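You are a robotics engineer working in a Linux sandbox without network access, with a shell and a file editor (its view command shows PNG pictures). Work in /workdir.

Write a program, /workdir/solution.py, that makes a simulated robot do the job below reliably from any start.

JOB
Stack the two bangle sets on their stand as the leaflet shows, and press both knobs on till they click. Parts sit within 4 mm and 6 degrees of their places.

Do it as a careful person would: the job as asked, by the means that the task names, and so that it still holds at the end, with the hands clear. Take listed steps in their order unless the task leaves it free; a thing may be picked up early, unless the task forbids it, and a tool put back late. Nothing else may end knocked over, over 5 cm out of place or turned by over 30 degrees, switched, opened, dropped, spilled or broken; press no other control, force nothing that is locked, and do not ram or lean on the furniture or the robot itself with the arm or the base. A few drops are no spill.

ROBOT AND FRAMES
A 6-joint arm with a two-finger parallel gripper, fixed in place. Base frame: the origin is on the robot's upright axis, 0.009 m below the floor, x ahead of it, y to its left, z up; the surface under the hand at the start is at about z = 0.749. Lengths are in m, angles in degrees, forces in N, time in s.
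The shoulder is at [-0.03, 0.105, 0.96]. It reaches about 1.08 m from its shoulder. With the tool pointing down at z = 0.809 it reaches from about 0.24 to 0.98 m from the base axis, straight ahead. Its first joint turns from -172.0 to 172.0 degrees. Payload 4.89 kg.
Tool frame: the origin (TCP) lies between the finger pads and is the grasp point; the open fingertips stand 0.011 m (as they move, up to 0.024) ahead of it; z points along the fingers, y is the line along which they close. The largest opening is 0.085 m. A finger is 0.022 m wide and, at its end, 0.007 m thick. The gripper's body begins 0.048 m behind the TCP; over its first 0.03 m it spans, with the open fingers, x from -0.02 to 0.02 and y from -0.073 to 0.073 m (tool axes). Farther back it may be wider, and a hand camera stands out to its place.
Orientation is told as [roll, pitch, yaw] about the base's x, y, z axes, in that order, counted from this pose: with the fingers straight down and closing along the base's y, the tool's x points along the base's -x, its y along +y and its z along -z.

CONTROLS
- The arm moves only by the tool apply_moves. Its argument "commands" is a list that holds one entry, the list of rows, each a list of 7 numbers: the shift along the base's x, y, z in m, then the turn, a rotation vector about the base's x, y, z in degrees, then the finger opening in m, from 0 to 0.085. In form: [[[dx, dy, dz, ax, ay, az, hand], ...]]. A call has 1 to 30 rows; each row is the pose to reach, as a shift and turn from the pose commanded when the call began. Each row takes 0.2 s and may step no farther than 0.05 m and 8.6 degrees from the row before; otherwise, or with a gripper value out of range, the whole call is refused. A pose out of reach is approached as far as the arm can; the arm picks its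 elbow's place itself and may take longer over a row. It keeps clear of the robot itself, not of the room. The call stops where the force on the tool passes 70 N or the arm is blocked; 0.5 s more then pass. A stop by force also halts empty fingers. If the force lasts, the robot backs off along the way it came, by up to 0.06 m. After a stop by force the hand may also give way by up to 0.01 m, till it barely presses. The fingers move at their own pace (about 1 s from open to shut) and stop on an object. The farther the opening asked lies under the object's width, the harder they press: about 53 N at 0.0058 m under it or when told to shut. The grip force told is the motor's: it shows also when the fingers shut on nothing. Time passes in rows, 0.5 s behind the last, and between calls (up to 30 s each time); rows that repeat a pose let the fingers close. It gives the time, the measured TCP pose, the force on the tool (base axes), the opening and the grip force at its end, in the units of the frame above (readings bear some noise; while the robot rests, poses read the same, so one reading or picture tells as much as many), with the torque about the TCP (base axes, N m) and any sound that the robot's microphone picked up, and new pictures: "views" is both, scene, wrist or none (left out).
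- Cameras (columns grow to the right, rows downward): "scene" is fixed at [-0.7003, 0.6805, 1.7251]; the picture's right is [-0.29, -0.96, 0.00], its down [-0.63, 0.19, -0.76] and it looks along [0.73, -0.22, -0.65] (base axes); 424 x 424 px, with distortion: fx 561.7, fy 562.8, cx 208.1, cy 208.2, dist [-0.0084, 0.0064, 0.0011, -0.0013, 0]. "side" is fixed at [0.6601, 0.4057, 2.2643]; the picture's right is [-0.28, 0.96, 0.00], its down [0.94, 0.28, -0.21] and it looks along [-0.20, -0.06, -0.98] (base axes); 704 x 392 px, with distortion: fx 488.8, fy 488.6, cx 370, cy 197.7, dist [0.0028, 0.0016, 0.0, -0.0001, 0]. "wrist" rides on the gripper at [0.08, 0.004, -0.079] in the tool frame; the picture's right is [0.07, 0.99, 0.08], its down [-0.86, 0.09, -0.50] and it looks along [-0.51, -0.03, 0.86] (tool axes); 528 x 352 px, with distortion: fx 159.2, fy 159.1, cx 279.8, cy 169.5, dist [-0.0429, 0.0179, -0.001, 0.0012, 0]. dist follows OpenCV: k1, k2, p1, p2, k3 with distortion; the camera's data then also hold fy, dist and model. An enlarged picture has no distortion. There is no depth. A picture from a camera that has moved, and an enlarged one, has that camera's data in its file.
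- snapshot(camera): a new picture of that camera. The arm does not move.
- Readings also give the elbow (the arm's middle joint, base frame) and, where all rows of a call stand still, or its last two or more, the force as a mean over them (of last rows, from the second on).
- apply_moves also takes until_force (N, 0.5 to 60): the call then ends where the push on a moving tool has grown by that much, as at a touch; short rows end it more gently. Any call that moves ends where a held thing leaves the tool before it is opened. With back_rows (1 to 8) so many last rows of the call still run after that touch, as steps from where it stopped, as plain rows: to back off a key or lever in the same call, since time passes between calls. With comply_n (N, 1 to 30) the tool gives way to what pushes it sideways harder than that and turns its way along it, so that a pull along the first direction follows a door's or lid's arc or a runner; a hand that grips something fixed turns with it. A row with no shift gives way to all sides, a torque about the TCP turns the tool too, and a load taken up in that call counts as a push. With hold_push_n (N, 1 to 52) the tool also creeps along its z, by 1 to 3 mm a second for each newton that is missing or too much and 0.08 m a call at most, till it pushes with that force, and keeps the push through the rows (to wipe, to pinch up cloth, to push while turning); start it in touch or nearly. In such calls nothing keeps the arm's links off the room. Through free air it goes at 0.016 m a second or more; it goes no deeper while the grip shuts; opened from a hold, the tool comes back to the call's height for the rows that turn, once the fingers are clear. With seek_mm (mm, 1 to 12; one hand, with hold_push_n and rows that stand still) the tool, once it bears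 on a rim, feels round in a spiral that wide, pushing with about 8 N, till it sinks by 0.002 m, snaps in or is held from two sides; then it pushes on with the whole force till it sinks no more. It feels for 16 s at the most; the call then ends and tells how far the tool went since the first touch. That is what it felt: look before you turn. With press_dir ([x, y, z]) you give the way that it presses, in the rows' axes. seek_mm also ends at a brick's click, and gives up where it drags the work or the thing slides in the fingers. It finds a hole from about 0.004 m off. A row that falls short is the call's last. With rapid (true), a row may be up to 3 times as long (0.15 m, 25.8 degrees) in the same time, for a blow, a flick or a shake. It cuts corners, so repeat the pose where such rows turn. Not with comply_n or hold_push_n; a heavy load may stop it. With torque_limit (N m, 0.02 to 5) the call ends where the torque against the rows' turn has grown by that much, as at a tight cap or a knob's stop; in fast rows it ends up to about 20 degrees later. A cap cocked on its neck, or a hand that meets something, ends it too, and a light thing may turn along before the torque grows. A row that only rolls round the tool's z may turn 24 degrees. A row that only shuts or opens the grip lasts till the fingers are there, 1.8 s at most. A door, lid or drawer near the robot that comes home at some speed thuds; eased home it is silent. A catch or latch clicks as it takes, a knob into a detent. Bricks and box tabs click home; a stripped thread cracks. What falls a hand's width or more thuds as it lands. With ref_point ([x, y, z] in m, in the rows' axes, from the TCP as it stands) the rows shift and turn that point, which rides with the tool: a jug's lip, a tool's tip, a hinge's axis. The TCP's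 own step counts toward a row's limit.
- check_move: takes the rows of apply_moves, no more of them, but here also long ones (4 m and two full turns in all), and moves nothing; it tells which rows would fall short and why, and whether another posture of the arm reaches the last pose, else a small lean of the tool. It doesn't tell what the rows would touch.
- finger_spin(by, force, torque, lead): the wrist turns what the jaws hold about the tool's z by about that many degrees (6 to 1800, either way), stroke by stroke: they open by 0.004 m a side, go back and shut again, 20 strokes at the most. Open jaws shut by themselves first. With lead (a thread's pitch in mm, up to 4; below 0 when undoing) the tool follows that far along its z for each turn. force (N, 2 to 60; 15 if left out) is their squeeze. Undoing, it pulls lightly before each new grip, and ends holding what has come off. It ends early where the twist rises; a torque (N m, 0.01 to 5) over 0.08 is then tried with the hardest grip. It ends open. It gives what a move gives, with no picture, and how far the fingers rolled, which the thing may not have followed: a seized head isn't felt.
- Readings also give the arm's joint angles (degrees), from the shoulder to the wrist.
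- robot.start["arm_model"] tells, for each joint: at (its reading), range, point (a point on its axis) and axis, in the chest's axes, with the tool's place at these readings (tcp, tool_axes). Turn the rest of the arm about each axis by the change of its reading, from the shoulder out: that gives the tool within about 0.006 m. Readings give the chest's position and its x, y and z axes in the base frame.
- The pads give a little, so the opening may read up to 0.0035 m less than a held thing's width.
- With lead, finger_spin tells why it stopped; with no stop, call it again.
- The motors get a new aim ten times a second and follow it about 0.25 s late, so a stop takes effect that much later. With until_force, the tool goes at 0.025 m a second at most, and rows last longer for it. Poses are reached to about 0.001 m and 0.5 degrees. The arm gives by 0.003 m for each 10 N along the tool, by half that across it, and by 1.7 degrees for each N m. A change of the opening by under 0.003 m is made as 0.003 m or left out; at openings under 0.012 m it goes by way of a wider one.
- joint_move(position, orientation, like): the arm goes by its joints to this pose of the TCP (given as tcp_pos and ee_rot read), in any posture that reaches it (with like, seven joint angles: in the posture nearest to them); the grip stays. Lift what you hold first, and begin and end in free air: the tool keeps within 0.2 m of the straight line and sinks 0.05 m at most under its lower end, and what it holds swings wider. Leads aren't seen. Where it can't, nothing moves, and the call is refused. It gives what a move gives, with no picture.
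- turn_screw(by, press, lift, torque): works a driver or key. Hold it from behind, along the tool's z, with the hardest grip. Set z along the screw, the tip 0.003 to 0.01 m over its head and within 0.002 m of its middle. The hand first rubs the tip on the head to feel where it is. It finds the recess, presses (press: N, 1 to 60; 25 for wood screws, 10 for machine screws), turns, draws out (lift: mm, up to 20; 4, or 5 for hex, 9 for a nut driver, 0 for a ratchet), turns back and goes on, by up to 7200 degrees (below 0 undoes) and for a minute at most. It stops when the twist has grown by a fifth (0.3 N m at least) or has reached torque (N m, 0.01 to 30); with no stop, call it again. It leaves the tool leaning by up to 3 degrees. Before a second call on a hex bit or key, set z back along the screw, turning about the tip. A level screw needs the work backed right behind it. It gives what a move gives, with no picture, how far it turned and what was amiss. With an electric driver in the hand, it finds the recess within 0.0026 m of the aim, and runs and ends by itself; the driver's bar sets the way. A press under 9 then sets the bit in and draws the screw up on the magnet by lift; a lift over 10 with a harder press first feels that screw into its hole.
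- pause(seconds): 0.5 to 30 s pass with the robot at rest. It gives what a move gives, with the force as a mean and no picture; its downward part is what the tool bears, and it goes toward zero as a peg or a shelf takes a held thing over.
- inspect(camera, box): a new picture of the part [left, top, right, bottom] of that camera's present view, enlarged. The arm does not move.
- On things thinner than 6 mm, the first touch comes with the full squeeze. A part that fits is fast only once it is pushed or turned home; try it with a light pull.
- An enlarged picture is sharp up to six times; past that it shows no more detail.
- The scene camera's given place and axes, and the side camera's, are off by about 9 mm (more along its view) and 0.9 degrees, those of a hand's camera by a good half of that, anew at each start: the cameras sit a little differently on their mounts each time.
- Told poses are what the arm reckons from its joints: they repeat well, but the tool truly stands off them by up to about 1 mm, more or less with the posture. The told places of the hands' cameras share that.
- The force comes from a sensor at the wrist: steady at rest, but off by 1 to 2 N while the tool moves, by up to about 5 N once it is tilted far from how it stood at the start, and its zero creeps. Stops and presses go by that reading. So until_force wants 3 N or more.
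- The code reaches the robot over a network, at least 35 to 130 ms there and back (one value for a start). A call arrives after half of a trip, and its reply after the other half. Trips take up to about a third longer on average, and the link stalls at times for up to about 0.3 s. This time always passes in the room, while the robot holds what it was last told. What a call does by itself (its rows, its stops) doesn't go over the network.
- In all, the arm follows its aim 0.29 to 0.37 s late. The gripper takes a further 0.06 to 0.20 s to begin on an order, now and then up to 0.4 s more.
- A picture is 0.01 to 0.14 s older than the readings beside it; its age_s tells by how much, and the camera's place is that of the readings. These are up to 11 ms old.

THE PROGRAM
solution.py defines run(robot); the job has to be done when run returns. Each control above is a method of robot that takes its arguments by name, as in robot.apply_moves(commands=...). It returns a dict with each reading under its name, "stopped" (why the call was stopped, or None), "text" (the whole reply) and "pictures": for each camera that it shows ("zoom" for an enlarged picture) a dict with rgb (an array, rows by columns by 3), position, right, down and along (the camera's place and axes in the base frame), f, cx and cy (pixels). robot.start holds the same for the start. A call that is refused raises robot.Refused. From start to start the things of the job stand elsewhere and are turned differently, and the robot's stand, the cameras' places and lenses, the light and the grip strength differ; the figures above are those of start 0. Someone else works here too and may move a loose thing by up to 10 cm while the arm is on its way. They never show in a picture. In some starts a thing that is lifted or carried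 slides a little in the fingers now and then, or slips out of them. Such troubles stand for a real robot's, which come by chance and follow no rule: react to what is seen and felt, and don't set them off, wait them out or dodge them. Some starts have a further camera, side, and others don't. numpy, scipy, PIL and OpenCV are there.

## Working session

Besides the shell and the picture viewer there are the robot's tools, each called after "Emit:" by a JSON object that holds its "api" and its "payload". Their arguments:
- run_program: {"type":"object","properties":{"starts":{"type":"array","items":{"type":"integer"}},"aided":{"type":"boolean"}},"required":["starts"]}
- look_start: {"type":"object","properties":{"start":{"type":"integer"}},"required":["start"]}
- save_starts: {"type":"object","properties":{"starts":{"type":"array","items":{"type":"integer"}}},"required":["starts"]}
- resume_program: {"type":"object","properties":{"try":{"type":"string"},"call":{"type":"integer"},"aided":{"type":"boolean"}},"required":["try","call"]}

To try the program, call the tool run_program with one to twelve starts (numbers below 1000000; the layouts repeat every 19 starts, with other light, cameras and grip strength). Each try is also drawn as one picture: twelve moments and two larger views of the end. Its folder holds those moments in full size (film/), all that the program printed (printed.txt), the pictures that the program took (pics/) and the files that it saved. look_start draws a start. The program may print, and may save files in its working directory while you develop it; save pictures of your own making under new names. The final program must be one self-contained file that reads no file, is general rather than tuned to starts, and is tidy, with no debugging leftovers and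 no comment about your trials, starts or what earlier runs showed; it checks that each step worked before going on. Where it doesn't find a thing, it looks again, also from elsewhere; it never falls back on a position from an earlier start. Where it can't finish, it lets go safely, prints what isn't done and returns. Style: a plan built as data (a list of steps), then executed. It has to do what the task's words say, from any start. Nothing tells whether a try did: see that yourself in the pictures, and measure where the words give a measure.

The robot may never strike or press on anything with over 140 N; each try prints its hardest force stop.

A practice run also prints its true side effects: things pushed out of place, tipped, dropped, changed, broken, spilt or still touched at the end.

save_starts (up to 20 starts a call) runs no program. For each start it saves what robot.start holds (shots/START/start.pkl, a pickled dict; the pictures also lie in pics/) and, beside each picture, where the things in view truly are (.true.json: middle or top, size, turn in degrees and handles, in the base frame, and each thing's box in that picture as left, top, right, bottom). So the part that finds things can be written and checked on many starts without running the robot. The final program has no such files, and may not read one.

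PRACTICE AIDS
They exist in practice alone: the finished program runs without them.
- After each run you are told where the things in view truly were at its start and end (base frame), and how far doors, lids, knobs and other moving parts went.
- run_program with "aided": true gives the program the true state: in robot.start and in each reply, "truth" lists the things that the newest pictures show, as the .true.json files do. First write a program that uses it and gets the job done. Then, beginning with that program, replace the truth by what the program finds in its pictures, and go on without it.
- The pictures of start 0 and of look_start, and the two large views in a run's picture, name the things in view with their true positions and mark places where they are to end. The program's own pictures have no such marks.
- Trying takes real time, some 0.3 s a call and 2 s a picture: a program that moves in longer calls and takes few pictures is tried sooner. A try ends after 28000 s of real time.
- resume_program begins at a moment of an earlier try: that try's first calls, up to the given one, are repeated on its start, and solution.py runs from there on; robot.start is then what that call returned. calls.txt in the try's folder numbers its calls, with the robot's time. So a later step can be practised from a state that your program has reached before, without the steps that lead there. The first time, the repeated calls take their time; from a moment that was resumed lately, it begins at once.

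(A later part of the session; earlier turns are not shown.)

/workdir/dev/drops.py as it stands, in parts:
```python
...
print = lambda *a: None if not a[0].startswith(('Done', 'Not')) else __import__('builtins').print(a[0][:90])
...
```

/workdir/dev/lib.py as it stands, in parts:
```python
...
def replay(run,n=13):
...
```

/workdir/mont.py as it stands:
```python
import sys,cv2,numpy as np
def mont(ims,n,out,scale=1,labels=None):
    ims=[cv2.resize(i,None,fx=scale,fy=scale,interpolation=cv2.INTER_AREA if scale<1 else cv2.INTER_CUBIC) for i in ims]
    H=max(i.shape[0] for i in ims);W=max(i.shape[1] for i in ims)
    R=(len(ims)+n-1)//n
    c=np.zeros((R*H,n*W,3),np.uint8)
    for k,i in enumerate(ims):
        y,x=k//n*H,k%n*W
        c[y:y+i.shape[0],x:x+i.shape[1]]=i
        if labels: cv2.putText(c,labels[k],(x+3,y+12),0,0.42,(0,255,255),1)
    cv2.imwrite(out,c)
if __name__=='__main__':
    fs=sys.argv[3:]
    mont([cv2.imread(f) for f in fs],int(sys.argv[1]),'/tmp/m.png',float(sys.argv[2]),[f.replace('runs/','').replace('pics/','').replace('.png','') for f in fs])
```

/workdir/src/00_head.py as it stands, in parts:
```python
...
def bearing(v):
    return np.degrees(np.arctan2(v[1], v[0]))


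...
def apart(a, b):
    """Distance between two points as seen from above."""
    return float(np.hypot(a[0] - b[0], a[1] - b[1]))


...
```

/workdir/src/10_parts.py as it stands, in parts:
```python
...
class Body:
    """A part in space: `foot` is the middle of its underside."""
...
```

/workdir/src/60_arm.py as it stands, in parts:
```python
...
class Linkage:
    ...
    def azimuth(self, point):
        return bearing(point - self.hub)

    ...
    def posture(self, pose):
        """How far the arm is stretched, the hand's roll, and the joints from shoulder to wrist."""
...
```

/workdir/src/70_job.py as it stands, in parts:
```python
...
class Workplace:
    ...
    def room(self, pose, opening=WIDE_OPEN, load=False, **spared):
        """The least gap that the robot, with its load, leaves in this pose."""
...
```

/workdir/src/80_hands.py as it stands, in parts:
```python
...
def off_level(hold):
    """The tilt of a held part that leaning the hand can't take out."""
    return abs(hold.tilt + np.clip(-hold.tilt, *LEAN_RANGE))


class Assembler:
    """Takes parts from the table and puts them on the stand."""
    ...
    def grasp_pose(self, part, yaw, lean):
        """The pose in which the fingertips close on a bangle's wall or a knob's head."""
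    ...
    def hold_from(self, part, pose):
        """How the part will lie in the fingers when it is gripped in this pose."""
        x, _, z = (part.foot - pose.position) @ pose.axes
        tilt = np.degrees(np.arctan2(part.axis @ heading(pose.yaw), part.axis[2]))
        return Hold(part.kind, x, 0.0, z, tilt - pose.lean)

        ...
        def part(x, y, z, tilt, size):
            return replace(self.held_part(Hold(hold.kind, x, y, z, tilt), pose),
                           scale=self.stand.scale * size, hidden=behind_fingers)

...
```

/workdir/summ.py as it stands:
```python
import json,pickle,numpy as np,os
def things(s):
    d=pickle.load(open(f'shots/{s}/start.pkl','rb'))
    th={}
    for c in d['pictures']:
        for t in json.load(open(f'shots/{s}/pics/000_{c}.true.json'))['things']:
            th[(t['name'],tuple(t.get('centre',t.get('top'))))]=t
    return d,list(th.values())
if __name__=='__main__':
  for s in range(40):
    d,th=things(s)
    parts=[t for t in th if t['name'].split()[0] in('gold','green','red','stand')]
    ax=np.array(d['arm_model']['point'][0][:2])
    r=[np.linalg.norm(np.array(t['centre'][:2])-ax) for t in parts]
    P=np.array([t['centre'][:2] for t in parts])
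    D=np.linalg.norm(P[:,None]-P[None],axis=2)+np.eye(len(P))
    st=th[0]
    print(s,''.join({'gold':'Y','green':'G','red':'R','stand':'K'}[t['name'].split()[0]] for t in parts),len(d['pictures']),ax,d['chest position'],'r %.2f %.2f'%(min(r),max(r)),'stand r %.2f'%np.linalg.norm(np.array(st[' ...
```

```bash
cd /workdir; cat src/40_loose.py src/50_leaflet.py src/55_clutter.py
```

```text
# ---------------------------------------------------------------- finding loose parts

# Hue (degrees, in the redness-blueness plane, against the posts' cream) of each bangle.
HUES = {"red": 10, "gold": -58, "green": -142, "blue": 103, "purple": 55}
LEAST_DEPTHS = {"red": 0.42, "gold": 0.33, "green": 0.14, "blue": 0.2, "purple": 0.3, "knob": 0.1}


def colour_name(tint):
    """The bangle colour that a tint (redness, blueness) stands for; None if it is too pale."""
    if np.linalg.norm(tint) < 0.13:
        return None
    return min(HUES, key=lambda name: abs(wrap(bearing(tint) - HUES[name])))


def round_things(view, level, scale):
    """Places on a level round which the picture's edges run in part-sized circles."""
    cell = 0.0015 * scale
    grid, pixels = view.top_down(level + 0.006 * scale, cell)
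    blur = max(0.4 * cell * view.f / (view.eye[2] - level), 0.3)
    tones = sample(cv2.GaussianBlur(view.tones, (0, 0), blur), pixels) * np.float32([0.7, 1, 1])
    slope = np.gradient(tones, axis=0) + 1j * np.gradient(tones, axis=1)
    grain = (slope ** 2).sum(2) / ((np.abs(slope) ** 2).sum(2) + 0.04 ** 2) * view.shows(pixels, 1)
    span = np.arange(-23, 24)
    offset = span[:, None] + 1j * span[None, :]
    band = (np.abs(offset) > 15) & (np.abs(offset) < 22)
    kernel = band * np.exp(2j * np.angle(offset)) / band.sum()
    score = sum(cv2.filter2D(part(grain), -1, part(kernel), borderType=cv2.BORDER_CONSTANT)
                for part in (np.real, np.imag))
    return [at_height(grid[index], level) for index in peaks(score, 21, 0.27)[:24]]


def tones_round(view, body, radius, heights, arc=180):
    """Tones seen on circles (mm at scale 1) round a body's axis, within `arc` of its near side."""
    near = bearing((view.eye - body.foot) @ body.frame)
    local = np.array([heading(near + turn) * radius + UP * z
                      for z in heights for turn in np.linspace(-arc, arc, 40)])
    pixels = view.project(body.foot + local @ body.frame.T * body.scale / 1000)
    return sample(view.tones, pixels[None])[0]


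def deepest_tint(tones, white, share=0.5):
    """Redness and blueness of the most deeply coloured share of these tones."""
    tints = tones.reshape(-1, 3)[:, 1:] - white
    depth = np.linalg.norm(tints, axis=1)
    return np.median(tints[depth >= np.quantile(depth, 1 - share)], 0)


class Palette:
    """The tones of the posts and of the table top, as this camera shows them in this light."""

    def __init__(self, views, stand):
        def median_tone(middles, radii):
            points = np.array([middle + heading(turn) * radius for middle, turn, radius
                               in product(middles, range(0, 360, 10), radii)])
            pixels = [view.project(points) for view in views]
            return np.median(np.concatenate([sample(view.tones, spots[None])[0][view.shows(spots)]
                                             for view, spots in zip(views, pixels)]), 0)

        self.white = median_tone(stand.pins, [0.012])[1:]
        self.table = median_tone([at_height(stand.middle, stand.table_z)], [0.14, 0.17])

    def like_table(self, tones):
        off = tones - self.table
        glare = np.maximum(tones[..., 0] - 5.1, 0)      # very bright pixels lose their colour
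        return (np.hypot(off[..., 1] / (0.065 + 0.35 * glare), off[..., 2] / 0.06) < 1) & (off[..., 0] > -0.8)

    def bare_table(self, view):
        """Mask of the pixels that show the bare table top: wide smooth patches of its colour."""
        tones = cv2.GaussianBlur(view.tones, (0, 0), 0.8)
        slope = np.linalg.norm(np.gradient(tones * [0.5, 1, 1], axis=(0, 1)), axis=(0, 3))
        patches, _ = ndimage.label(self.like_table(tones) & (slope < 0.014))
        return np.float32((patches > 0) & (np.bincount(patches.ravel())[patches] > 1200))


def identify(view, spot, scale, white):
    """The part that lies flat near this spot and how well it fits the picture, or (None, 0)."""
    def fitted(kind, guess, spread):
        def model(xy):
            return Body(kind, at_height(xy, spot[2]), scale)
        xy, matched = fit_outline([view], model, guess[:2], [spread, spread])
        return model(xy), matched

    rough = Body("knob", spot, scale)
    inside = np.median(tones_round(view, rough, 17, [7]), 0)
    around = np.quantile(tones_round(view, rough, 45, [3])[:, 0], 0.7)
    ring, ring_match = fitted("red", spot, 0.006)
    if inside[0] < around - 0.55 and inside[1] - white[0] > 0.1:
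        knob, knob_match = fitted("knob", spot, 0.007)
        if knob_match > max(ring_match, 0.6):
            return knob, knob_match
    kind = colour_name(deepest_tint(tones_round(view, ring, 27.7, [7, 11]), white))
    if kind and ring_match > 0.5:
        ring, ring_match = fitted(kind, ring.foot, 0.003)
        if ring_match > 0.72:
            return ring, ring_match
    return None, 0.0


def fully_shows(view, spot, scale):
    rim = spot + np.array([heading(turn) for turn in range(0, 360, 45)]) * PART_RADIUS * scale
    return view.shows(view.project(np.r_[rim, rim + UP * 0.016]), 2).all()


def find_parts(views, stand, palette):
    """The parts that lie flat on the table, each as the views that show it agree."""
    sightings = []
    for view in views:
        for spot in round_things(view, stand.table_z, stand.scale):
            if (fully_shows(view, spot, stand.scale) and stand.gap(spot[None])[0] > 0.015
                    and not stand.hides(view.eye, spot[None])[0]):
                part, matched = identify(view, spot, stand.scale, palette.white)
                if part and palette.like_table(tones_round(view, part, 45, [3])).mean() > 0.3:
                    sightings.append((matched * unit(view.eye - spot)[2], part))

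    def support(sighting):
        weight, part = sighting
        return weight + sum(vote for vote, other in sightings
                            if other.kind == part.kind and apart(other.foot, part.foot) < 0.015)

    parts = []
    for _, part in sorted(sightings, key=support, reverse=True):
        if all(apart(part.foot, other.foot) > 0.03 for other in parts):
            parts.append(part)
    return parts


def likeness(view, kind, palette):
    """For each pixel, whether it may show the rim of a part of this kind."""
    tints = view.tones[..., 1:] - palette.white
    hue, depth = bearing(np.moveaxis(tints, 2, 0)), np.linalg.norm(tints, axis=2)
    alike = (np.abs(wrap(hue - HUES.get(kind, 0))) < 32) & (depth > LEAST_DEPTHS[kind])
    alike = ndimage.binary_opening(alike & ~palette.like_table(view.tones))
    if kind == "knob":
        slope = np.linalg.norm(np.gradient(view.tones, axis=(0, 1)), axis=(0, 3))
        return ndimage.binary_dilation(alike) * np.clip(slope / 0.02 - 0.7, 0, 1)
    return alike


def find_fallen(views, kind, around, stand, palette, others):
    """A part of this kind, other than `others`, that lies near a point in any pose; or None."""
    cell, pad = 0.004, 8
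    span, levels = np.arange(-0.16, 0.16, cell), np.arange(0, 0.14, cell)
    grid = np.stack(np.meshgrid(span, span, levels, indexing="ij"), -1) + at_height(around, stand.table_z)
    points, votes = grid.reshape(-1, 3), []
    for view in views:
        reach = 1 + int(cell * view.f / np.linalg.norm(view.eye - around))
        image = ndimage.uniform_filter(ndimage.maximum_filter(np.float32(likeness(view, kind, palette)), reach), reach)
        pixels = view.project(points.reshape(len(span), -1, 3))
        votes.append((sample(image, pixels) * view.shows(pixels)).ravel())
    free = np.minimum(stand.gap(points), gap_to_cylinders(points, [part.top for part in others], 0.033)) > 0.001
    volume = np.pad((np.mean(votes, 0) ** 2 * free).reshape(grid.shape[:3]), pad)

    guesses = []
    for tilt in range(0, 136 if kind == "knob" else 91, 15):
        for turn in np.linspace(0, 360, 1 + int(19 * np.sin(np.radians(tilt))), endpoint=False):
            frame = frame_about(heading(turn) * np.sin(np.radians(tilt)) + UP * np.cos(np.radians(tilt)))
            rim = np.array([heading(angle) for angle in range(0, 360, 15)]) @ frame.T * 0.028 * stand.scale
            score = sum(volume[i:i + len(span), j:j + len(span), k:k + len(levels)]
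                        for i, j, k in np.rint(rim / cell).astype(int) + pad)
            guesses.append((score.max() / len(rim), points[score.argmax()], frame))

    best, most = None, 0.55
    rim_height = stand.scale * (0.003 if kind == "knob" else SHAPES[kind].height / 2)
    for score, middle, frame in sorted(guesses, key=lambda guess: -guess[0])[:14]:
        def model(x):
            axis = unit(frame @ [x[3], x[4], 1])
            return Body(kind, middle + x[:3] - axis * rim_height, stand.scale, axis, stand.hides)

        x, matched = fit_outline(views, model, np.zeros(5), [0.004, 0.004, 0.007, 0.2, 0.2])
        if score > 0.3 and matched > most and model(x).span[0] > stand.table_z - 0.003:
            best, most = model(x), matched
    trace("fallen", kind=kind, score=max(g[0] for g in guesses), most=most, foot=best and best.foot - UP * stand.table_z, tilt=best and best.tilt, body=best, _around=around, _others=[(p.kind, p.foot) for p in others], _pins=stand.pins.copy(), _stacks=[list(k) for k in stand.stacks])
    return best


# ---------------------------------------------------------------- the leaflet

# Places on the leaflet, in thousandths of its width from its top left corner: the dark
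# drawing of the plate from above, and the part that each of the five bangle panels calls for.
SHEET_HEIGHT = 707
PLATE_DRAWING = np.array([[578, 520], [904, 520], [904, 681], [578, 681]])
PANEL_ICONS = np.array([[474, 96], [714, 95], [954, 94], [235, 303], [475, 303]])


class Leaflet(namedtuple("Leaflet", "x y yaw width slope table_z")):
    """The leaning sheet: the middle of its lower edge, and the way that its lines run."""

    def points(self, spots):
        along = heading(self.yaw)
        rising = heading(self.yaw + 90) * np.cos(np.radians(self.slope)) + UP * np.sin(np.radians(self.slope))
        spots = (np.asarray(spots) - [500, SHEET_HEIGHT]) * self.width / 1000
        return [self.x, self.y, self.table_z] + spots[..., :1] * along - spots[..., 1:] * rising

    def leaves_free(self, points):
        """Which of these points lie in the air over the sloping sheet."""
        offset = points - [self.x, self.y, self.table_z]
        behind = offset @ heading(self.yaw + 90)
        return ((np.abs(offset @ heading(self.yaw)) < self.width / 2 + 0.03) & (behind > -0.04)
                & (offset[..., 2] > (behind + 0.008) * np.tan(np.radians(self.slope))))

    def tones(self, view, middle, half_width, half_height):
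        across, down = np.meshgrid(np.linspace(-half_width, half_width, 40),
                                   np.linspace(-half_height, half_height, 30))
        return sample(view.tones, view.project(self.points(np.dstack([across, down]) + middle)))

    def layers(self, view):
        """The colour that each bangle panel calls for (None where it can't be read)."""
        names = []
        for icon in PANEL_ICONS:
            tones = self.tones(view, icon, 30, 22).reshape(-1, 3)
            paper = np.median(tones[tones[:, 0] >= np.quantile(tones[:, 0], 0.6)], 0)
            names.append(colour_name(deepest_tint(tones, paper[1:], 0.08))
                         if view.shows(view.project(self.points(icon)), 5) else None)
        return names


def dark_quadrangles(view):
    """Corners, clockwise, of the dark four-sided patches that lie on a bright ground."""
    brightness = view.colours.mean(2)
    ground = ndimage.grey_closing(brightness, 151)
    dark = ndimage.binary_opening(brightness < 0.55 * ground, np.ones((3, 3)))
    for contour in cv2.findContours(dark.astype(np.uint8), cv2.RETR_LIST, cv2.CHAIN_APPROX_NONE)[0]:
        area, edge = cv2.contourArea(contour), contour[:, 0].astype(float)
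        corners = cv2.approxPolyDP(cv2.convexHull(contour), 0.1 * np.sqrt(area), True)[:, 0]
        if area < 400 or len(corners) != 4 or not view.shows(edge, 1).all():
            continue
        lines, on_a_side = [], np.zeros(len(edge), bool)
        for a, b in zip(corners, np.roll(corners, -1, 0)):
            near = np.abs((edge - a) @ (unit(b - a)[::-1] * [1, -1])) < 1.5 + 0.03 * np.sqrt(area)
            dx, dy, x, y = cv2.fitLine(np.float32(edge[near]), cv2.DIST_HUBER, 0.5, 0.01, 0.01).ravel()
            lines.append([dy, -dx, dx * y - dy * x - 0.5])
            on_a_side |= near
        if on_a_side.mean() > 0.9:
            meets = np.cross(np.roll(lines, 1, 0), lines)
            yield meets[:, :2] / meets[:, 2:]


def find_leaflet(views, table_z):
    """The leaflet, placed by its drawing of the plate; None if no view shows that."""
    usual, leeway = np.array([0.425, 61.0]), np.array([0.03, 2.0])
    best, least = None, 12.0
    for view in views:
        for corners in dark_quadrangles(view):
            places = view.on_plane(corners, table_z + 0.04)
            for first in range(4):
                ordered, (top_left, top_right, _, low_left) = (np.roll(a, -first, 0) for a in (corners, places))
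                if apart(top_left, top_right) < apart(top_left, low_left) * 0.8:
                    continue

                def residuals(x):
                    pixels = view.project(Leaflet(*x, table_z).points(PLATE_DRAWING))
                    size = np.sqrt(cv2.contourArea(np.float32(ordered)))
                    return np.r_[(pixels - ordered).ravel() * 60 / size, (x[3:] - usual) / leeway]

                guess = np.r_[low_left[:2], bearing(top_right - top_left), usual]
                fit = least_squares(residuals, guess, x_scale=[0.01, 0.01, 3, 0.01, 3], max_nfev=30)
                if 2 * fit.cost < least:
                    best, least = Leaflet(*fit.x, table_z), 2 * fit.cost
    return best


# ---------------------------------------------------------------- other things on the table

CELL = 0.01
TALLEST_THING = 0.30


class Clutter:
    """Whatever else stands on or behind the table: the space that no view saw through."""

    def __init__(self, views, palette, stand, parts, hub):
        masks = [palette.bare_table(view) for view in views]

        def seen_through(points):
            pixels = [view.project(points) for view in views]
            return np.any([view.shows(spots) & (sample(mask, spots) > 0.5)
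                           for view, mask, spots in zip(views, masks, pixels)], 0)

        span = np.arange(-1.4, 1.4, CELL)
        grid = np.stack(np.broadcast_arrays(span[:, None], span[None, :], stand.table_z), -1)
        bare = seen_through(grid)
        table = convex_cover(bare)
        open_space = convex_cover(bare | (np.linalg.norm((grid - hub)[..., :2], axis=2) < 0.4))
        known = np.minimum(stand.gap(grid[table]), gap_to_cylinders(
            grid[table], [part.foot for part in parts], PART_RADIUS * stand.scale))
        covered = np.zeros_like(table)
        covered[table] = ~bare[table] & (known > 0.025)
        covered = ndimage.binary_dilation(ndimage.binary_opening(covered, np.ones((3, 3))), iterations=2)
        border = (ndimage.binary_dilation(open_space, iterations=3)
                  & ~ndimage.binary_dilation(open_space, iterations=2))
        space = grid[covered | border][:, None] + np.outer(np.arange(0, TALLEST_THING, CELL), UP)
        filled, leaflet = space[~seen_through(space)], find_leaflet(views, stand.table_z)
        self.tree = cKDTree(filled[~leaflet.leaves_free(filled)] if leaflet else filled)
        self.free_spots = grid[ndimage.binary_erosion(table, np.ones((3, 3)), 7) & bare]

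    def gap(self, points):
        return np.minimum(self.tree.query(points, distance_upper_bound=0.14)[0], 0.14) - CELL


def convex_cover(mask):
    hull = cv2.convexHull(cv2.findNonZero(mask.astype(np.uint8)))
    return cv2.fillConvexPoly(np.zeros(mask.shape, np.uint8), hull, 1).astype(bool)
```

```bash
cd /workdir; cat src/60_arm.py; cat dev/drops.py; cat build.sh; ls runs/012_start23
```

```text
# ---------------------------------------------------------------- the arm and its camera

WIDE_OPEN = 0.085
PALM = 0.048                # the gripper's body begins this far behind the TCP
MOST_STRETCH = 0.985        # share of the arm's full length that is used
MOST_ROLL = 163


def finger_reach(opening):
    """How far the fingertips stand ahead of the TCP; they swing forward as they close."""
    return np.sqrt(0.0575 ** 2 - (opening / 2 - 0.0055) ** 2) - 0.033


@dataclass(frozen=True, eq=False)
class Pose:
    """A pose of the tool: `yaw` turns it about the vertical, `lean` about its closing line."""
    position: np.ndarray
    yaw: float
    lean: float = 0.0

    @cached_property
    def axes(self):
        return Rotation.from_euler("yz", [self.lean, self.yaw], degrees=True).as_matrix() * [-1, 1, -1]

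    def shifted(self, shift):
        return Pose(self.position + shift, self.yaw, self.lean)

    def at_height(self, z):
        return Pose(at_height(self.position, z), self.yaw, self.lean)

    def towards(self, other, share):
        return Pose(*(a + (b - a) * share for a, b in (
            (self.position, other.position), (self.yaw, other.yaw), (self.lean, other.lean))))


def tool_axes(reading):
    return Rotation.from_euler("xyz", reading["ee_rot"], degrees=True).as_matrix() * [-1, 1, -1]


Posture = namedtuple("Posture", "stretch roll joints")


class Linkage:
    """The arm's geometry, in the elbow-up posture in which it works."""

    def __init__(self, start):
        model = start["arm_model"]
        points, across = np.array(model["point"]), np.array(model["axis"][1])
        self.hub = points[0] + start["chest position"]
        self.aside = (points - points[0]) @ across
        flat = (points - np.outer(self.aside, across))[[1, 3, 4]]
        self.upper, self.fore = np.linalg.norm(np.diff(flat, axis=0), axis=1)
        self.wrist, self.hand = np.abs(np.array(model["axis"][5:7]) @ (model["tcp"] - points[5]))

    def azimuth(self, point):
        return bearing(point - self.hub)

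    def polar(self, azimuth, radius, z):
        return at_height(self.hub + heading(azimuth) * radius, z)

    def posture(self, pose):
        """How far the arm is stretched, the hand's roll, and the joints from shoulder to wrist."""
        _, closing, pointing = pose.axes.T
        outer = pose.position - pointing * self.hand
        swing = self.azimuth(outer) - np.degrees(np.arcsin(min(self.aside[5] / apart(outer, self.hub), 1)))
        across = heading(swing + 90)
        inner = outer + unit(np.cross(across, pointing)) * self.wrist
        shoulder = self.hub + across * self.aside[5]
        length, line = np.linalg.norm(inner - shoulder), unit(inner - shoulder)
        ahead = (length ** 2 + self.upper ** 2 - self.fore ** 2) / (2 * length)
        elbow = shoulder + line * ahead + np.cross(line, across) * np.sqrt(max(self.upper ** 2 - ahead ** 2, 0))
        inset = across * (self.aside[3] - self.aside[5])
        roll = np.degrees(np.arctan2(np.cross(across, closing) @ pointing, across @ closing))
        unwound = swing - pose.yaw
        return Posture(length / (self.upper + self.fore), unwound + wrap(roll - unwound),
                       [shoulder, elbow, elbow + inset, inner + inset, inner, outer])

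    def reaches(self, pose):
        posture = self.posture(pose)
        return (0.2 < posture.stretch < MOST_STRETCH and abs(posture.roll) < MOST_ROLL
                and apart(posture.joints[-1], self.hub) > 0.22)

    def drawn_in(self, pose):
        """The pose, brought as much nearer as the arm's length demands."""
        while self.posture(pose).stretch > MOST_STRETCH:
            pose = pose.shifted(heading(self.azimuth(pose.position)) * -0.005)
        return pose

    def balls(self, pose, opening, eye):
        """Middles and radii of balls that cover the fingers, the hand, its camera and the arm."""
        tip, half = finger_reach(opening), opening / 2
        finger = [(x, half + out, tip - back, radius) for x in (-0.007, 0.007) for out, back, radius
                  in ((0.003, 0.004, 0.005), (0.006, 0.018, 0.007), (0.012, 0.038, 0.012))]
        finger.append((0, max(half + 0.008, 0.038), -0.063, 0.023))
        hand = np.r_[finger, np.multiply(finger, [1, -1, 1, 1]), [(*eye, 0.038), (*eye * [0.6, 1, 1.3], 0.03)],
                     [(0, 0, -back, 0.043) for back in (0.09, 0.125, 0.16, 0.2)]]
        joints = self.posture(pose).joints
        links = np.concatenate([np.linspace(a, b, 2 + int(np.linalg.norm(b - a) / 0.04))
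                                for a, b in zip(joints, joints[1:])])
        return (np.r_[pose.position + hand[:, :3] @ pose.axes.T, links],
                np.r_[hand[:, 3], np.full(len(links), 0.06)])


class Arm:
    """Moves the hand and keeps the latest readings."""

    def __init__(self, robot):
        self.robot = robot
        self.linkage = Linkage(robot.start)
        self.reading = robot.start
        self.opening = WIDE_OPEN
        self.clicks = 0
        self.set_out_from = self.pose.position

    @property
    def pose(self):
        joints, (_, lean, yaw) = self.reading["joint angles"], self.reading["ee_rot"]
        unwound = joints[0] - joints[6]
        return Pose(np.array(self.reading["tcp_pos"]), unwound + wrap(yaw - unwound), lean)

    def apply(self, rows, **options):
        self.reading = self.robot.apply_moves(commands=[np.array(rows, float).tolist()], **options)
        self.clicks += any(sound in str(self.reading.get("heard")) for sound in ("snap", "click"))
        if "out of reach" in self.reading["text"]:
            raise Trouble("a pose was out of reach")
        return self.reading["stopped"]

    def follow(self, path, stride=0.04, **options):
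        """Goes along the poses and comes to rest; returns why it stopped early, if it did."""
        here, poses = self.pose, []
        for goal in path:
            turn = np.hypot(goal.yaw - here.yaw, goal.lean - here.lean)
            count = int(np.ceil(max(np.linalg.norm(goal.position - here.position) / stride, turn / 7.8)))
            poses += [here.towards(goal, (k + 1) / count) for k in range(count)]
            here = goal
        poses += [here, here]
        origin, axes = self.pose.position, tool_axes(self.reading)
        self.set_out_from = origin
        for first in range(0, len(poses), 30):
            batch = poses[first:first + 30]
            stopped = self.apply([[*pose.position - origin,
                                   *Rotation.from_matrix(pose.axes @ axes.T).as_rotvec(degrees=True),
                                   self.opening] for pose in batch], **options)
            if stopped:
                return stopped
            origin, axes = batch[-1].position, batch[-1].axes
        return None

    def move(self, *path):
        stopped = self.follow(path)
        if stopped:
            raise Trouble(stopped)

    def settle(self, pose):
        """Goes to the pose and takes out what is left of the error."""
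        for _ in range(3):
            self.move(pose)
            if np.linalg.norm(self.pose.position - pose.position) < 0.0003:
                break

    def feel(self, pose, force, stride=0.005):
        """Goes to the pose, but no farther than to a touch; returns how far it stayed over it."""
        stopped = self.follow([pose], stride, until_force=force)
        if stopped and "as much as was asked" not in stopped:
            raise Trouble(stopped)
        return self.pose.position[2] - pose.position[2]

    def grip(self, opening):
        self.opening = min(opening, WIDE_OPEN)
        self.apply([[0, 0, 0, 0, 0, 0, self.opening]] * 2)
        return self.reading["opening"]


class Camera:
    """The hand camera.  All its pictures are enlargements, which have no distortion."""

    def __init__(self, arm):
        self.arm = arm
        self.lens = (arm.robot.start["pictures"].get("wrist")
                     or arm.robot.snapshot(camera="wrist")["pictures"]["wrist"])
        self.mount = np.zeros(6)
        axes = tool_axes(arm.reading)
        on_tool = {key: np.array(self.lens[key]) @ axes for key in ("right", "down", "along")}
        on_tool["position"] = (self.lens["position"] - arm.pose.position) @ axes
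        self.on_tool = View({**self.lens, **on_tool}, self.mount)

    def aimed_at(self, point, yaw, lean, distance):
        """The tool pose from which the camera sees this point well clear of the fingers."""
        pose = Pose(point, yaw, lean)
        return pose.shifted(-pose.axes @ (self.on_tool.eye + distance * unit(np.array([-0.2, 0, 1]))))

    def enlarge(self, across, down, half_height):
        """A view of the patch round a direction; all three are slopes off the camera's axis."""
        lens, size = self.lens, np.array(self.lens["rgb"].shape[1::-1])
        matrix = np.array([[lens["f"], 0, lens["cx"]], [0, lens.get("fy", lens["f"]), lens["cy"]], [0, 0, 1]])
        middle = cv2.projectPoints(np.array([[across, down, 1.0]]), np.zeros(3), np.zeros(3), matrix,
                                   np.array(lens.get("dist", np.zeros(5)), float))[0].ravel()
        half = size / size[1] * min(half_height * lens["f"], size[1] / 2)
        middle = np.clip(middle, half, size - half)
        box = np.r_[middle - half, middle + half].round().astype(int).tolist()
        return View(self.arm.robot.inspect(camera="wrist", box=box)["pictures"]["zoom"], self.mount)

    def look(self, point, radius):
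        on_tool = (point - self.arm.pose.position) @ tool_axes(self.arm.reading)
        x, y, depth = (on_tool - self.on_tool.eye) @ self.on_tool.axes
        return self.enlarge(x / depth, y / depth, radius / depth)

    def look_wide(self):
        """A view of all that shows above the fingertips."""
        tips = np.array([[0.011, side * WIDE_OPEN / 2, 0.012] for side in (-1, 1)])
        tips = (tips - self.on_tool.eye) @ self.on_tool.axes
        top, bottom = max(-1.05, -self.lens["cy"] / self.lens["f"]), np.min(tips[:, 1] / tips[:, 2])
        return self.enlarge(0.0, (top + bottom) / 2, (bottom - top) / 2)




# ==== DEV: injected drops ====
_line_up = Assembler.line_up; _seen = set()
def _dropping(self, post, seat):
    key = (post, len(self.stand.stacks[post])); arm = self.arm
    rng = np.random.default_rng(int(abs(arm.robot.start['tcp_pos'][0]) * 1e4) * 100 + key[0] * 10 + key[1] + SEED)
    if key in _seen or (seat.kind != 'knob' and rng.random() > 0.45): return _line_up(self, post, seat)
    _seen.add(key)
    P = sorted(self.place.parts, key=lambda p: apart(p.foot, self.stand.middle))
    if rng.random() < 0.3: q = P[0].foot + heading(rng.uniform(0, 360)) * rng.uniform(0.01, 0.05)
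    else: q = self.stand.pins[post] + heading(self.place.linkage.azimuth(self.stand.middle) + rng.uniform(-100, 100)) * rng.uniform(0.01, 0.075)
    pose = self.carrying_to(at_height(q, self.stand.pin_top(post)[2] + 0.012), arm.pose.yaw)
    self.place.travel(self.place.linkage.drawn_in(pose)); arm.set_out_from = pose.position
    arm.grip(self.width(seat.kind) + 0.01); arm.grip(0); trace('DROP', kind=seat.kind, q=q)
    raise Trouble('drop')
Assembler.line_up = _dropping
print = lambda *a: None if not a[0].startswith(('Done', 'Not')) else __import__('builtins').print(a[0][:90])
SEED = 0
#!/bin/bash
cd /workdir
if [ "$1" = final ]; then cat src/*.py | grep -v '^ *trace(' > solution.py; else cat src/*.py $1 dev/wrap.py > solution.py; fi
python3 -c "import ast;ast.parse(open('solution.py').read())"; wc -l solution.py
calls.txt
film
film.png
log.pkl
pics
printed.txt
solution.py
trace.txt
```

View /workdir/runs/012_start23/film.png

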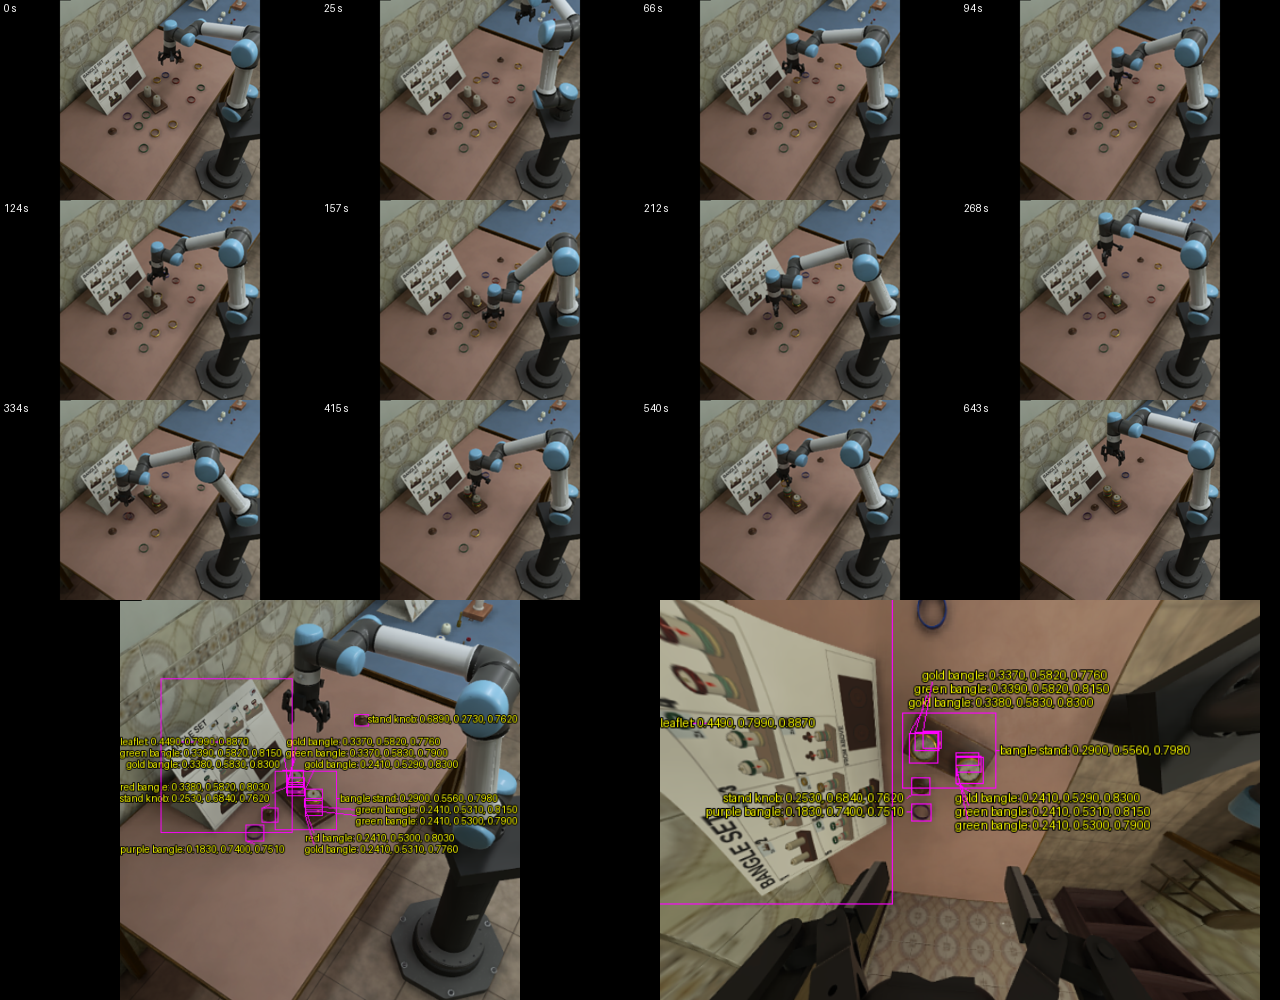

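```bash
cd /workdir; cat dev/calls.py dev/lib.py dev/wrap.py | head -150; sed -n 98,110p runs/012_start23/trace.txt | cut -c1-250
```

```text
from lib import *
L,mount,st=loadlog(sys.argv[1]); a,b=map(int,sys.argv[2:4]); ims=[];lab=[]
for o in L:
    if a<=o.get('n',-1)<=b:
        r=o['reply']
        if 'view' in o: ims.append(o['view'].rgb[...,::-1].copy()); lab.append(str(o['n'])); print(o['n'],'pic')
        else: print(o['n'],len(o['args'].get('commands',[[]])[0]),{k:v for k,v in o['args'].items() if k!='commands'},r.get('t'),r.get('tcp_pos'),r.get('ee_rot'),r.get('wrist_force'),r.get('opening'),str(r['stopped'])[:40],r.get('heard',''))
if ims: mont(ims,min(len(ims),4),'/tmp/m.png',0.7,lab)
import glob,sys,pickle,json,time
sys.path.insert(0,'/workdir')
for _f in sorted(glob.glob('/workdir/src/*.py')): exec(compile(open(_f).read(),_f,'exec'))
from mont import mont
from summ import things
np.set_printoptions(precision=4,suppress=True,linewidth=170)
def loadpics(run,mount):
    V=[]
    for f in sorted(glob.glob(f'/workdir/runs/{run}/pics/*_zoom.png')):
        j=json.load(open(f[:-3]+'json')); j['rgb']=cv2.imread(f)[...,::-1].copy(); V.append(View(j,mount))
    return V
def draw(view,bodies,k=2,crop=True):
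    im=cv2.resize(view.rgb[...,::-1].copy(),None,fx=k,fy=k,interpolation=cv2.INTER_CUBIC); A=[]
    for b in bodies:
        for q in (view.project(b.points(b.outline(view)))+0.5)*k-0.5: cv2.circle(im,tuple(np.round(q).astype(int)),1,(255,255,0),-1); A.append(q)
    if crop and A:
        A=np.array(A); a=np.maximum(A.min(0)-25,0).astype(int); b=(A.max(0)+25).astype(int); im=im[a[1]:b[1],a[0]:b[0]]
    return im
def calib(D,st,verbose=False):
    mount=np.zeros(6); sc=st['size'][0]/0.22; a=heading(st['yaw'])
    known=at_height(st['centre'],0.85)+np.outer([-1,1],a)*0.055; S=[]
    P=known; s=1
    for _ in range(2):
      S=[]
      for o in D:
        if o['tag']!='cal': continue
        v=View(o['pic'],mount); p=find_pin_pair(v,P[0,2]-0.005*s,s,0.25)
        if p is None: print('no pair'); continue
        S.append((v,v.project(like_order(p,known)+UP*0.005*s)))
      P,err=solve_mount(S,mount,known); s=apart(*P)/0.11
    if verbose: print(len(S),mount[:3]*1e3,'err',err.max().round(5),'dxy',(P.mean(0)[:2]-st['centre'][:2])*1e3,'scale %.4f'%(s/sc),'dz %.1f'%((P[0,2]-0.105*s-st['foot_top_z'][0])*1e3))
    return mount,P,s,P[0,2]-0.105*s

JET=cv2.applyColorMap(np.arange(256,dtype=np.uint8)[None],cv2.COLORMAP_JET)[0].tolist()
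def plotmap(C,z0,TT):
    im=np.zeros((600,560,3),np.uint8); px=lambda p:(int((p[0]+0.6)*280),int((1.25-p[1])*280))
    for q in C.free_spots: cv2.circle(im,px(q),1,(60,60,60),-1)
    for q in C.tree.data: cv2.circle(im,px(q),2,JET[int(np.clip((q[2]-z0)/0.3*255,0,255))],-1)
    for t in TT:
        b=cv2.boxPoints(((t['centre'][0]*1e3,t['centre'][1]*1e3),(t['size'][0]*1e3,t['size'][1]*1e3),t['yaw']))/1e3
        cv2.polylines(im,[np.array([px(q) for q in b])],True,(255,255,255))
        if t['size'][2]>0.04: cv2.putText(im,'%.2f'%t['size'][2],px(t['centre']),0,0.45,(255,0,255))
    cv2.circle(im,px([.06,0]),8,(0,255,0)); return im

def trace(*a,**k): pass
def loadlog(run):
    L=pickle.load(open(f'/workdir/runs/{run}/log.pkl','rb'))
    st=[o for o in L if o.get('tag')=='stand']; mount=st[-1]['mount'] if st else np.zeros(6); last=None
    for o in L:
        p=o.get('reply',{}).get('pictures',{}).get('zoom')
        if p is not None: p['rgb']=cv2.imdecode(p['rgb'],1); last=View(p,mount); o['view']=last
        elif o['call']=='trace': o['lastview']=last
    return L,mount,(Stand(st[-1]['pins'],st[-1]['scale']) if st else None)
def find_pin_pair(v,z,s,k): return post_pair(find_pins(v,z,s),s,k)
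def replay(run,n=13):
    L,mount,st=loadlog(run)
    class R: start=L[0]['reply']; Refused=KeyError
    W=Workplace(R); W.camera.mount[:]=mount; W.views=[o['view'] for o in L if 'view' in o][:n]
    if st is None:
        pairs=[p for p in (find_pin_pair(v,0.845,1,0.2) for v in W.views) if p is not None]; print([p.mean(0)[:2] for p in pairs])
        st=Stand(max(pairs,key=lambda p:sum(apart(p.mean(0),q.mean(0))<0.03 for q in pairs)),1.0)
    W.stand=st; W.map_table()
    TT=list({(t['name'],tuple(np.round(t['centre'],2))):t for o in L[:30] for t in o.get('reply',{}).get('truth') or [] if 'centre' in t}.values())
    return L,W,TT


# ==== DEV ====
import pickle, traceback
np.set_printoptions(precision=4, suppress=True, linewidth=170)
_LOG = []; _LINES = []
def trace(tag, **kw):
    if 'place' in kw:
        p = kw.pop('place'); kw.update(pins=p.stand.pins.copy(), scale=p.stand.scale, z=p.table_z, mount=p.camera.mount.copy(), parts=''.join(sorted(q.kind[:2] for q in p.parts)))
    v = kw.pop('view', None); b = kw.pop('body', None)
    if b is not None: kw['_body'] = (b.kind, b.foot.copy(), b.scale, b.axis.copy())
    kw = {k: (np.array(x[1:]) if isinstance(x, Hold) else x) for k, x in kw.items()}
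    _LOG.append(dict(call='trace', tag=tag, **kw))
    _LINES.append('[%d] %s ' % (_N[0], tag) + ' '.join('%s=%s' % (k, round(float(x), 4) if isinstance(x, float) else str(x).replace('\n', '')) for k, x in kw.items() if k[0] != '_'))
_N = [0]
class _Spy:
    def __init__(s, r): s._r = r; s.start = r.start; s.Refused = r.Refused
    def __getattr__(s, name):
        def f(**kw):
            r = getattr(s._r, name)(**kw); _N[0] += 1
            pics = {k: {**p, 'rgb': cv2.imencode('.png', p['rgb'])[1]} for k, p in r.get('pictures', {}).items()}
            _LOG.append(dict(call=name, n=_N[0], args=kw, reply={**r, 'pictures': pics}))
            if (r.get('stopped') and 'as was asked' not in r['stopped']) or r.get('heard') or 'out of reach' in r.get('text', ''):
                _LINES.append('[%d] !! t=%s %s heard=%s op=%s p=%s %s' % (_N[0], r.get('t'), r.get('stopped'), r.get('heard'), r.get('opening'), r.get('tcp_pos'), [x for k, x in r.items() if 'reach' in k]))
            return r
        return f
_run = run
def run(robot):
    _LOG.append(dict(call='start', reply=robot.start))
    try: _run(_Spy(robot))
    except Exception: traceback.print_exc(limit=-4); _LINES.append(traceback.format_exc())
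    pickle.dump(_LOG, open('log.pkl', 'wb')); open('trace.txt', 'w').write('\n'.join(_LINES) + '\n')
[341] sits tint=[ 0.1182 -0.6666]
[341] choose cost=0.0164 lean=0
[353] DROP kind=knob q=[0.2579 0.5479 0.8428]
[353] TROUBLE step=set a knob on post 1 why=drop
[357] choose cost=0.002 lean=0.0
[359] sits tint=[ 0.0044 -0.0236]
[365] fallen kind=knob score=0.9990628 most=0.6661 foot=[0.2846 0.559  0.0634] tilt=87.2916
[365] choose cost=inf lean=None
[365] TROUBLE step=set a knob on post 1 why=no pose with room for the arm
[365] choose cost=inf lean=None
[365] TROUBLE step=set a knob on post 1 why=no pose with room for the arm
[365] choose cost=inf lean=None
[365] TROUBLE step=set a knob on post 1 why=no pose with room for the arm
```

```bash
cd /workdir; grep -h "fallen" runs/012_start*/trace.txt | awk '{print $3,$5}' | sort | uniq | tr '\n' ';'; echo; python3 dev/calls.py 012_start20 454 470; sed -n 128,142p runs/012_start20/trace.txt
```

```text
kind=gold most=0.8537;kind=gold most=0.9006;kind=gold most=0.9412;kind=gold most=0.9419;kind=gold most=0.9534;kind=gold most=0.9574;kind=gold most=0.9604;kind=gold most=0.9605;kind=gold most=0.9624;kind=gold most=0.9662;kind=gold most=0.9899;kind=green most=0.55;kind=green most=0.9061;kind=green most=0.943;kind=green most=0.9505;kind=green most=0.9515;kind=green most=0.9727;kind=green most=0.9907;kind=green most=0.9939;kind=knob most=0.5813;kind=knob most=0.6661;kind=knob most=0.923;kind=knob most=0.9271;kind=knob most=0.9308;kind=knob most=0.934;kind=knob most=0.9403;kind=knob most=0.9434;kind=knob most=0.948;kind=knob most=0.9685;kind=knob most=0.9808;kind=red most=0.9421;kind=red most=0.9433;kind=red most=0.954;kind=red most=0.9755;kind=red most=0.9937;
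454 6 {} 753.2 [0.6567, 0.4873, 0.9283] [-0.1, 0.3, 39.4] [-0.2, 0.3, -0.2] 0.042 None 
455 20 {} 757.9 [0.6491, 0.5261, 1.0278] [0.2, -8.1, -65.7] [-0.3, -0.6, 0.1] 0.0847 None 
456 pic
457 16 {} 761.8 [0.6403, 0.4765, 1.0288] [-0.2, -7.9, 24.2] [0.0, 0.6, -0.4] 0.0847 None 
458 pic
459 16 {} 765.8 [0.6901, 0.4682, 1.0282] [-0.1, -8.0, 114.1] [-0.4, 0.3, -0.5] 0.0847 None 
460 pic
461 15 {} 772.0 [0.6553, 0.4863, 0.9278] [0.3, 0.0, 39.9] [-0.3, 0.2, 0.1] 0.0847 None 
462 pic
463 5 {} 773.7 [0.6556, 0.4866, 0.8449] [-0.1, 0.0, 39.9] [-0.3, 0.4, 0.3] 0.0648 None 
464 pic
465 3 {} 775.1 [0.6572, 0.4864, 0.835] [-0.1, 0.0, 39.9] [-0.2, 0.4, 0.1] 0.042 None 
466 3 {} 776.4 [0.6563, 0.4877, 0.8349] [-0.1, 0.0, 39.9] [-0.4, 0.2, 0.1] 0.042 None 
467 3 {} 777.6 [0.6576, 0.4876, 0.8339] [-0.1, 0.0, 39.4] [-0.8, -0.4, 0.1] 0.042 None 
468 10 {'until_force': 5} 780.2 [0.6559, 0.4866, 0.7975] [0.6, -0.1, 39.9] [-0.7, 0.3, 0.4] 0.042 stopped in row 10: the force on the tool 
469 2 {} 781.2 [0.6559, 0.4867, 0.7976] [0.6, -0.1, 39.9] [-0.6, 0.4, 0.2] 0.042 None 
470 6 {} 783.1 [0.6559, 0.4868, 0.9278] [0.0, -0.1, 39.9] [-0.3, 0.2, -0.2] 0.042 None 
[428] choose cost=7.5285 lean=0
[430] again d=[ 0.0005 -0.0006] matched=0.8812
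[432] again d=[0.0001 0.0004] matched=0.7776
[437] TROUBLE step=set a knob on post 2 why=the part was not gripped
[444] fallen kind=knob score=0.99858457 most=0.9434 foot=[0.6693 0.4972 0.0182] tilt=45.6232
[444] choose cost=7.7448 lean=0
[446] again d=[0.0006 0.0005] matched=0.9099
[448] again d=[0.0003 0.0006] matched=0.6897
[453] TROUBLE step=set a knob on post 2 why=the part was not gripped
[460] fallen kind=knob score=0.9888253 most=0.9403 foot=[0.6691 0.4973 0.0185] tilt=45.8168
[460] choose cost=7.6696 lean=0
[462] again d=[0.0003 0.0005] matched=0.8923
[464] again d=[0.0008 0.0006] matched=0.683
[469] TROUBLE step=set a knob on post 2 why=the part was not gripped
[476] fallen kind=knob score=0.9849806 most=0.923 foot=[0.6693 0.4973 0.0183] tilt=46.0577
```

View /tmp/m.png

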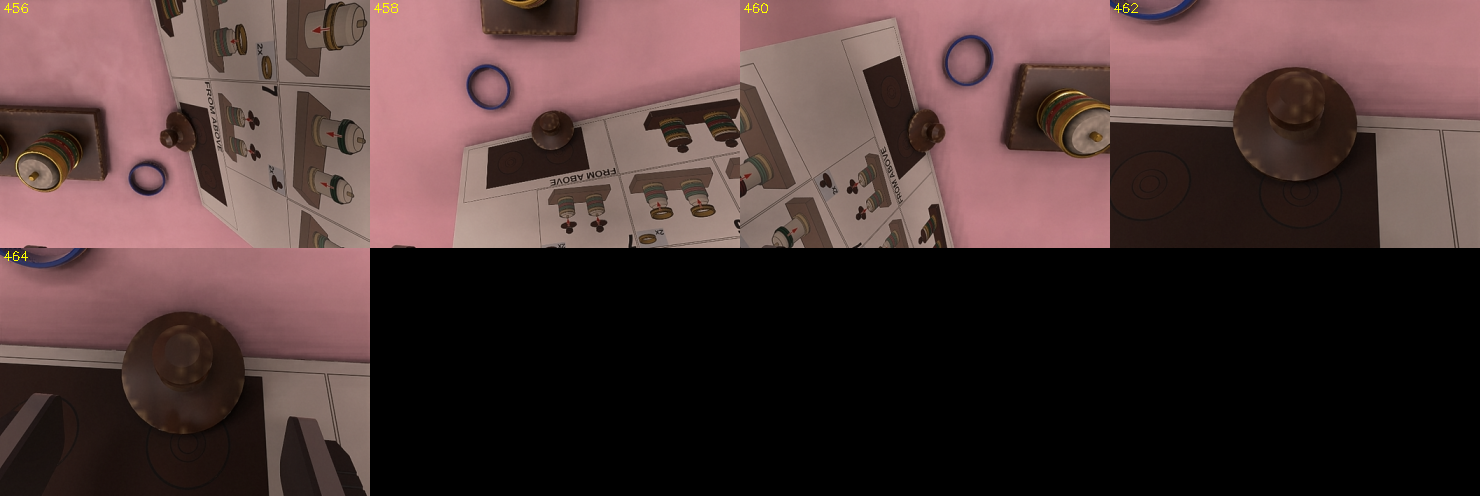

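```bash
cd /workdir/dev; cat > t20.py <<'E'
from lib import *
L,W,TT=replay('012_start27')
o=[o for o in L if o.get('tag')=='fallen'][-1]
k,f,s,a=o['_body']; part=Body(k,f,s,a); print(f,a,bearing(a),part.span, W.table_z, W.linkage.azimuth(f), apart(f,W.linkage.hub))
W.parts=[part]; H=Assembler(W)
for lean in (-27,-20,0,20,34,42,50,58):
  for yaw in bearing(a)+np.array([-360,-180,0,180,360]):
    g=H.grasp_pose(part,yaw,lean); p=W.linkage.posture(g)
    if abs(p.roll)<200 and off_level(H.hold_from(part,g))<90: print(lean,round(yaw),'off',round(off_level(H.hold_from(part,g))),'stretch %.2f roll %.0f'%(p.stretch,p.roll),'room %.3f'%W.room(g,0.042,part=part), g.position)
E
python3 t20.py; cd ..; python3 dev/calls.py 012_start27 458 463 >/dev/null
```

```text
[0.7536 0.3279 0.7697] [ 0.7752  0.0365 -0.6307] 2.696761697525156 (np.float64(0.7415898220150909), np.float64(0.7912390051469376)) 0.7419774591795741 25.301529580428053 0.7671551343902792
-27 -177 off 57 stretch 0.98 roll 189 room 0.014 [0.7822 0.3292 0.7711]
-27 183 off 57 stretch 0.98 roll -171 room 0.014 [0.7822 0.3292 0.7711]
-20 -177 off 64 stretch 0.94 roll 190 room 0.016 [0.7797 0.3291 0.771 ]
-20 183 off 64 stretch 0.94 roll -170 room 0.016 [0.7797 0.3291 0.771 ]
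0 -177 off 84 stretch 0.83 roll 192 room 0.030 [0.7733 0.3288 0.7687]
0 183 off 84 stretch 0.83 roll -168 room 0.030 [0.7733 0.3288 0.7687]
20 3 off 81 stretch 0.94 roll 10 room 0.041 [0.7797 0.3291 0.771 ]
34 3 off 67 stretch 1.02 roll 9 room 0.027 [0.7849 0.3293 0.7707]
42 3 off 59 stretch 1.06 roll 7 room 0.017 [0.788  0.3295 0.7699]
50 3 off 51 stretch 1.11 roll 6 room 0.008 [0.7911 0.3296 0.7685]
58 3 off 43 stretch 1.15 roll 5 room -0.003 [0.7943 0.3298 0.7667]
```

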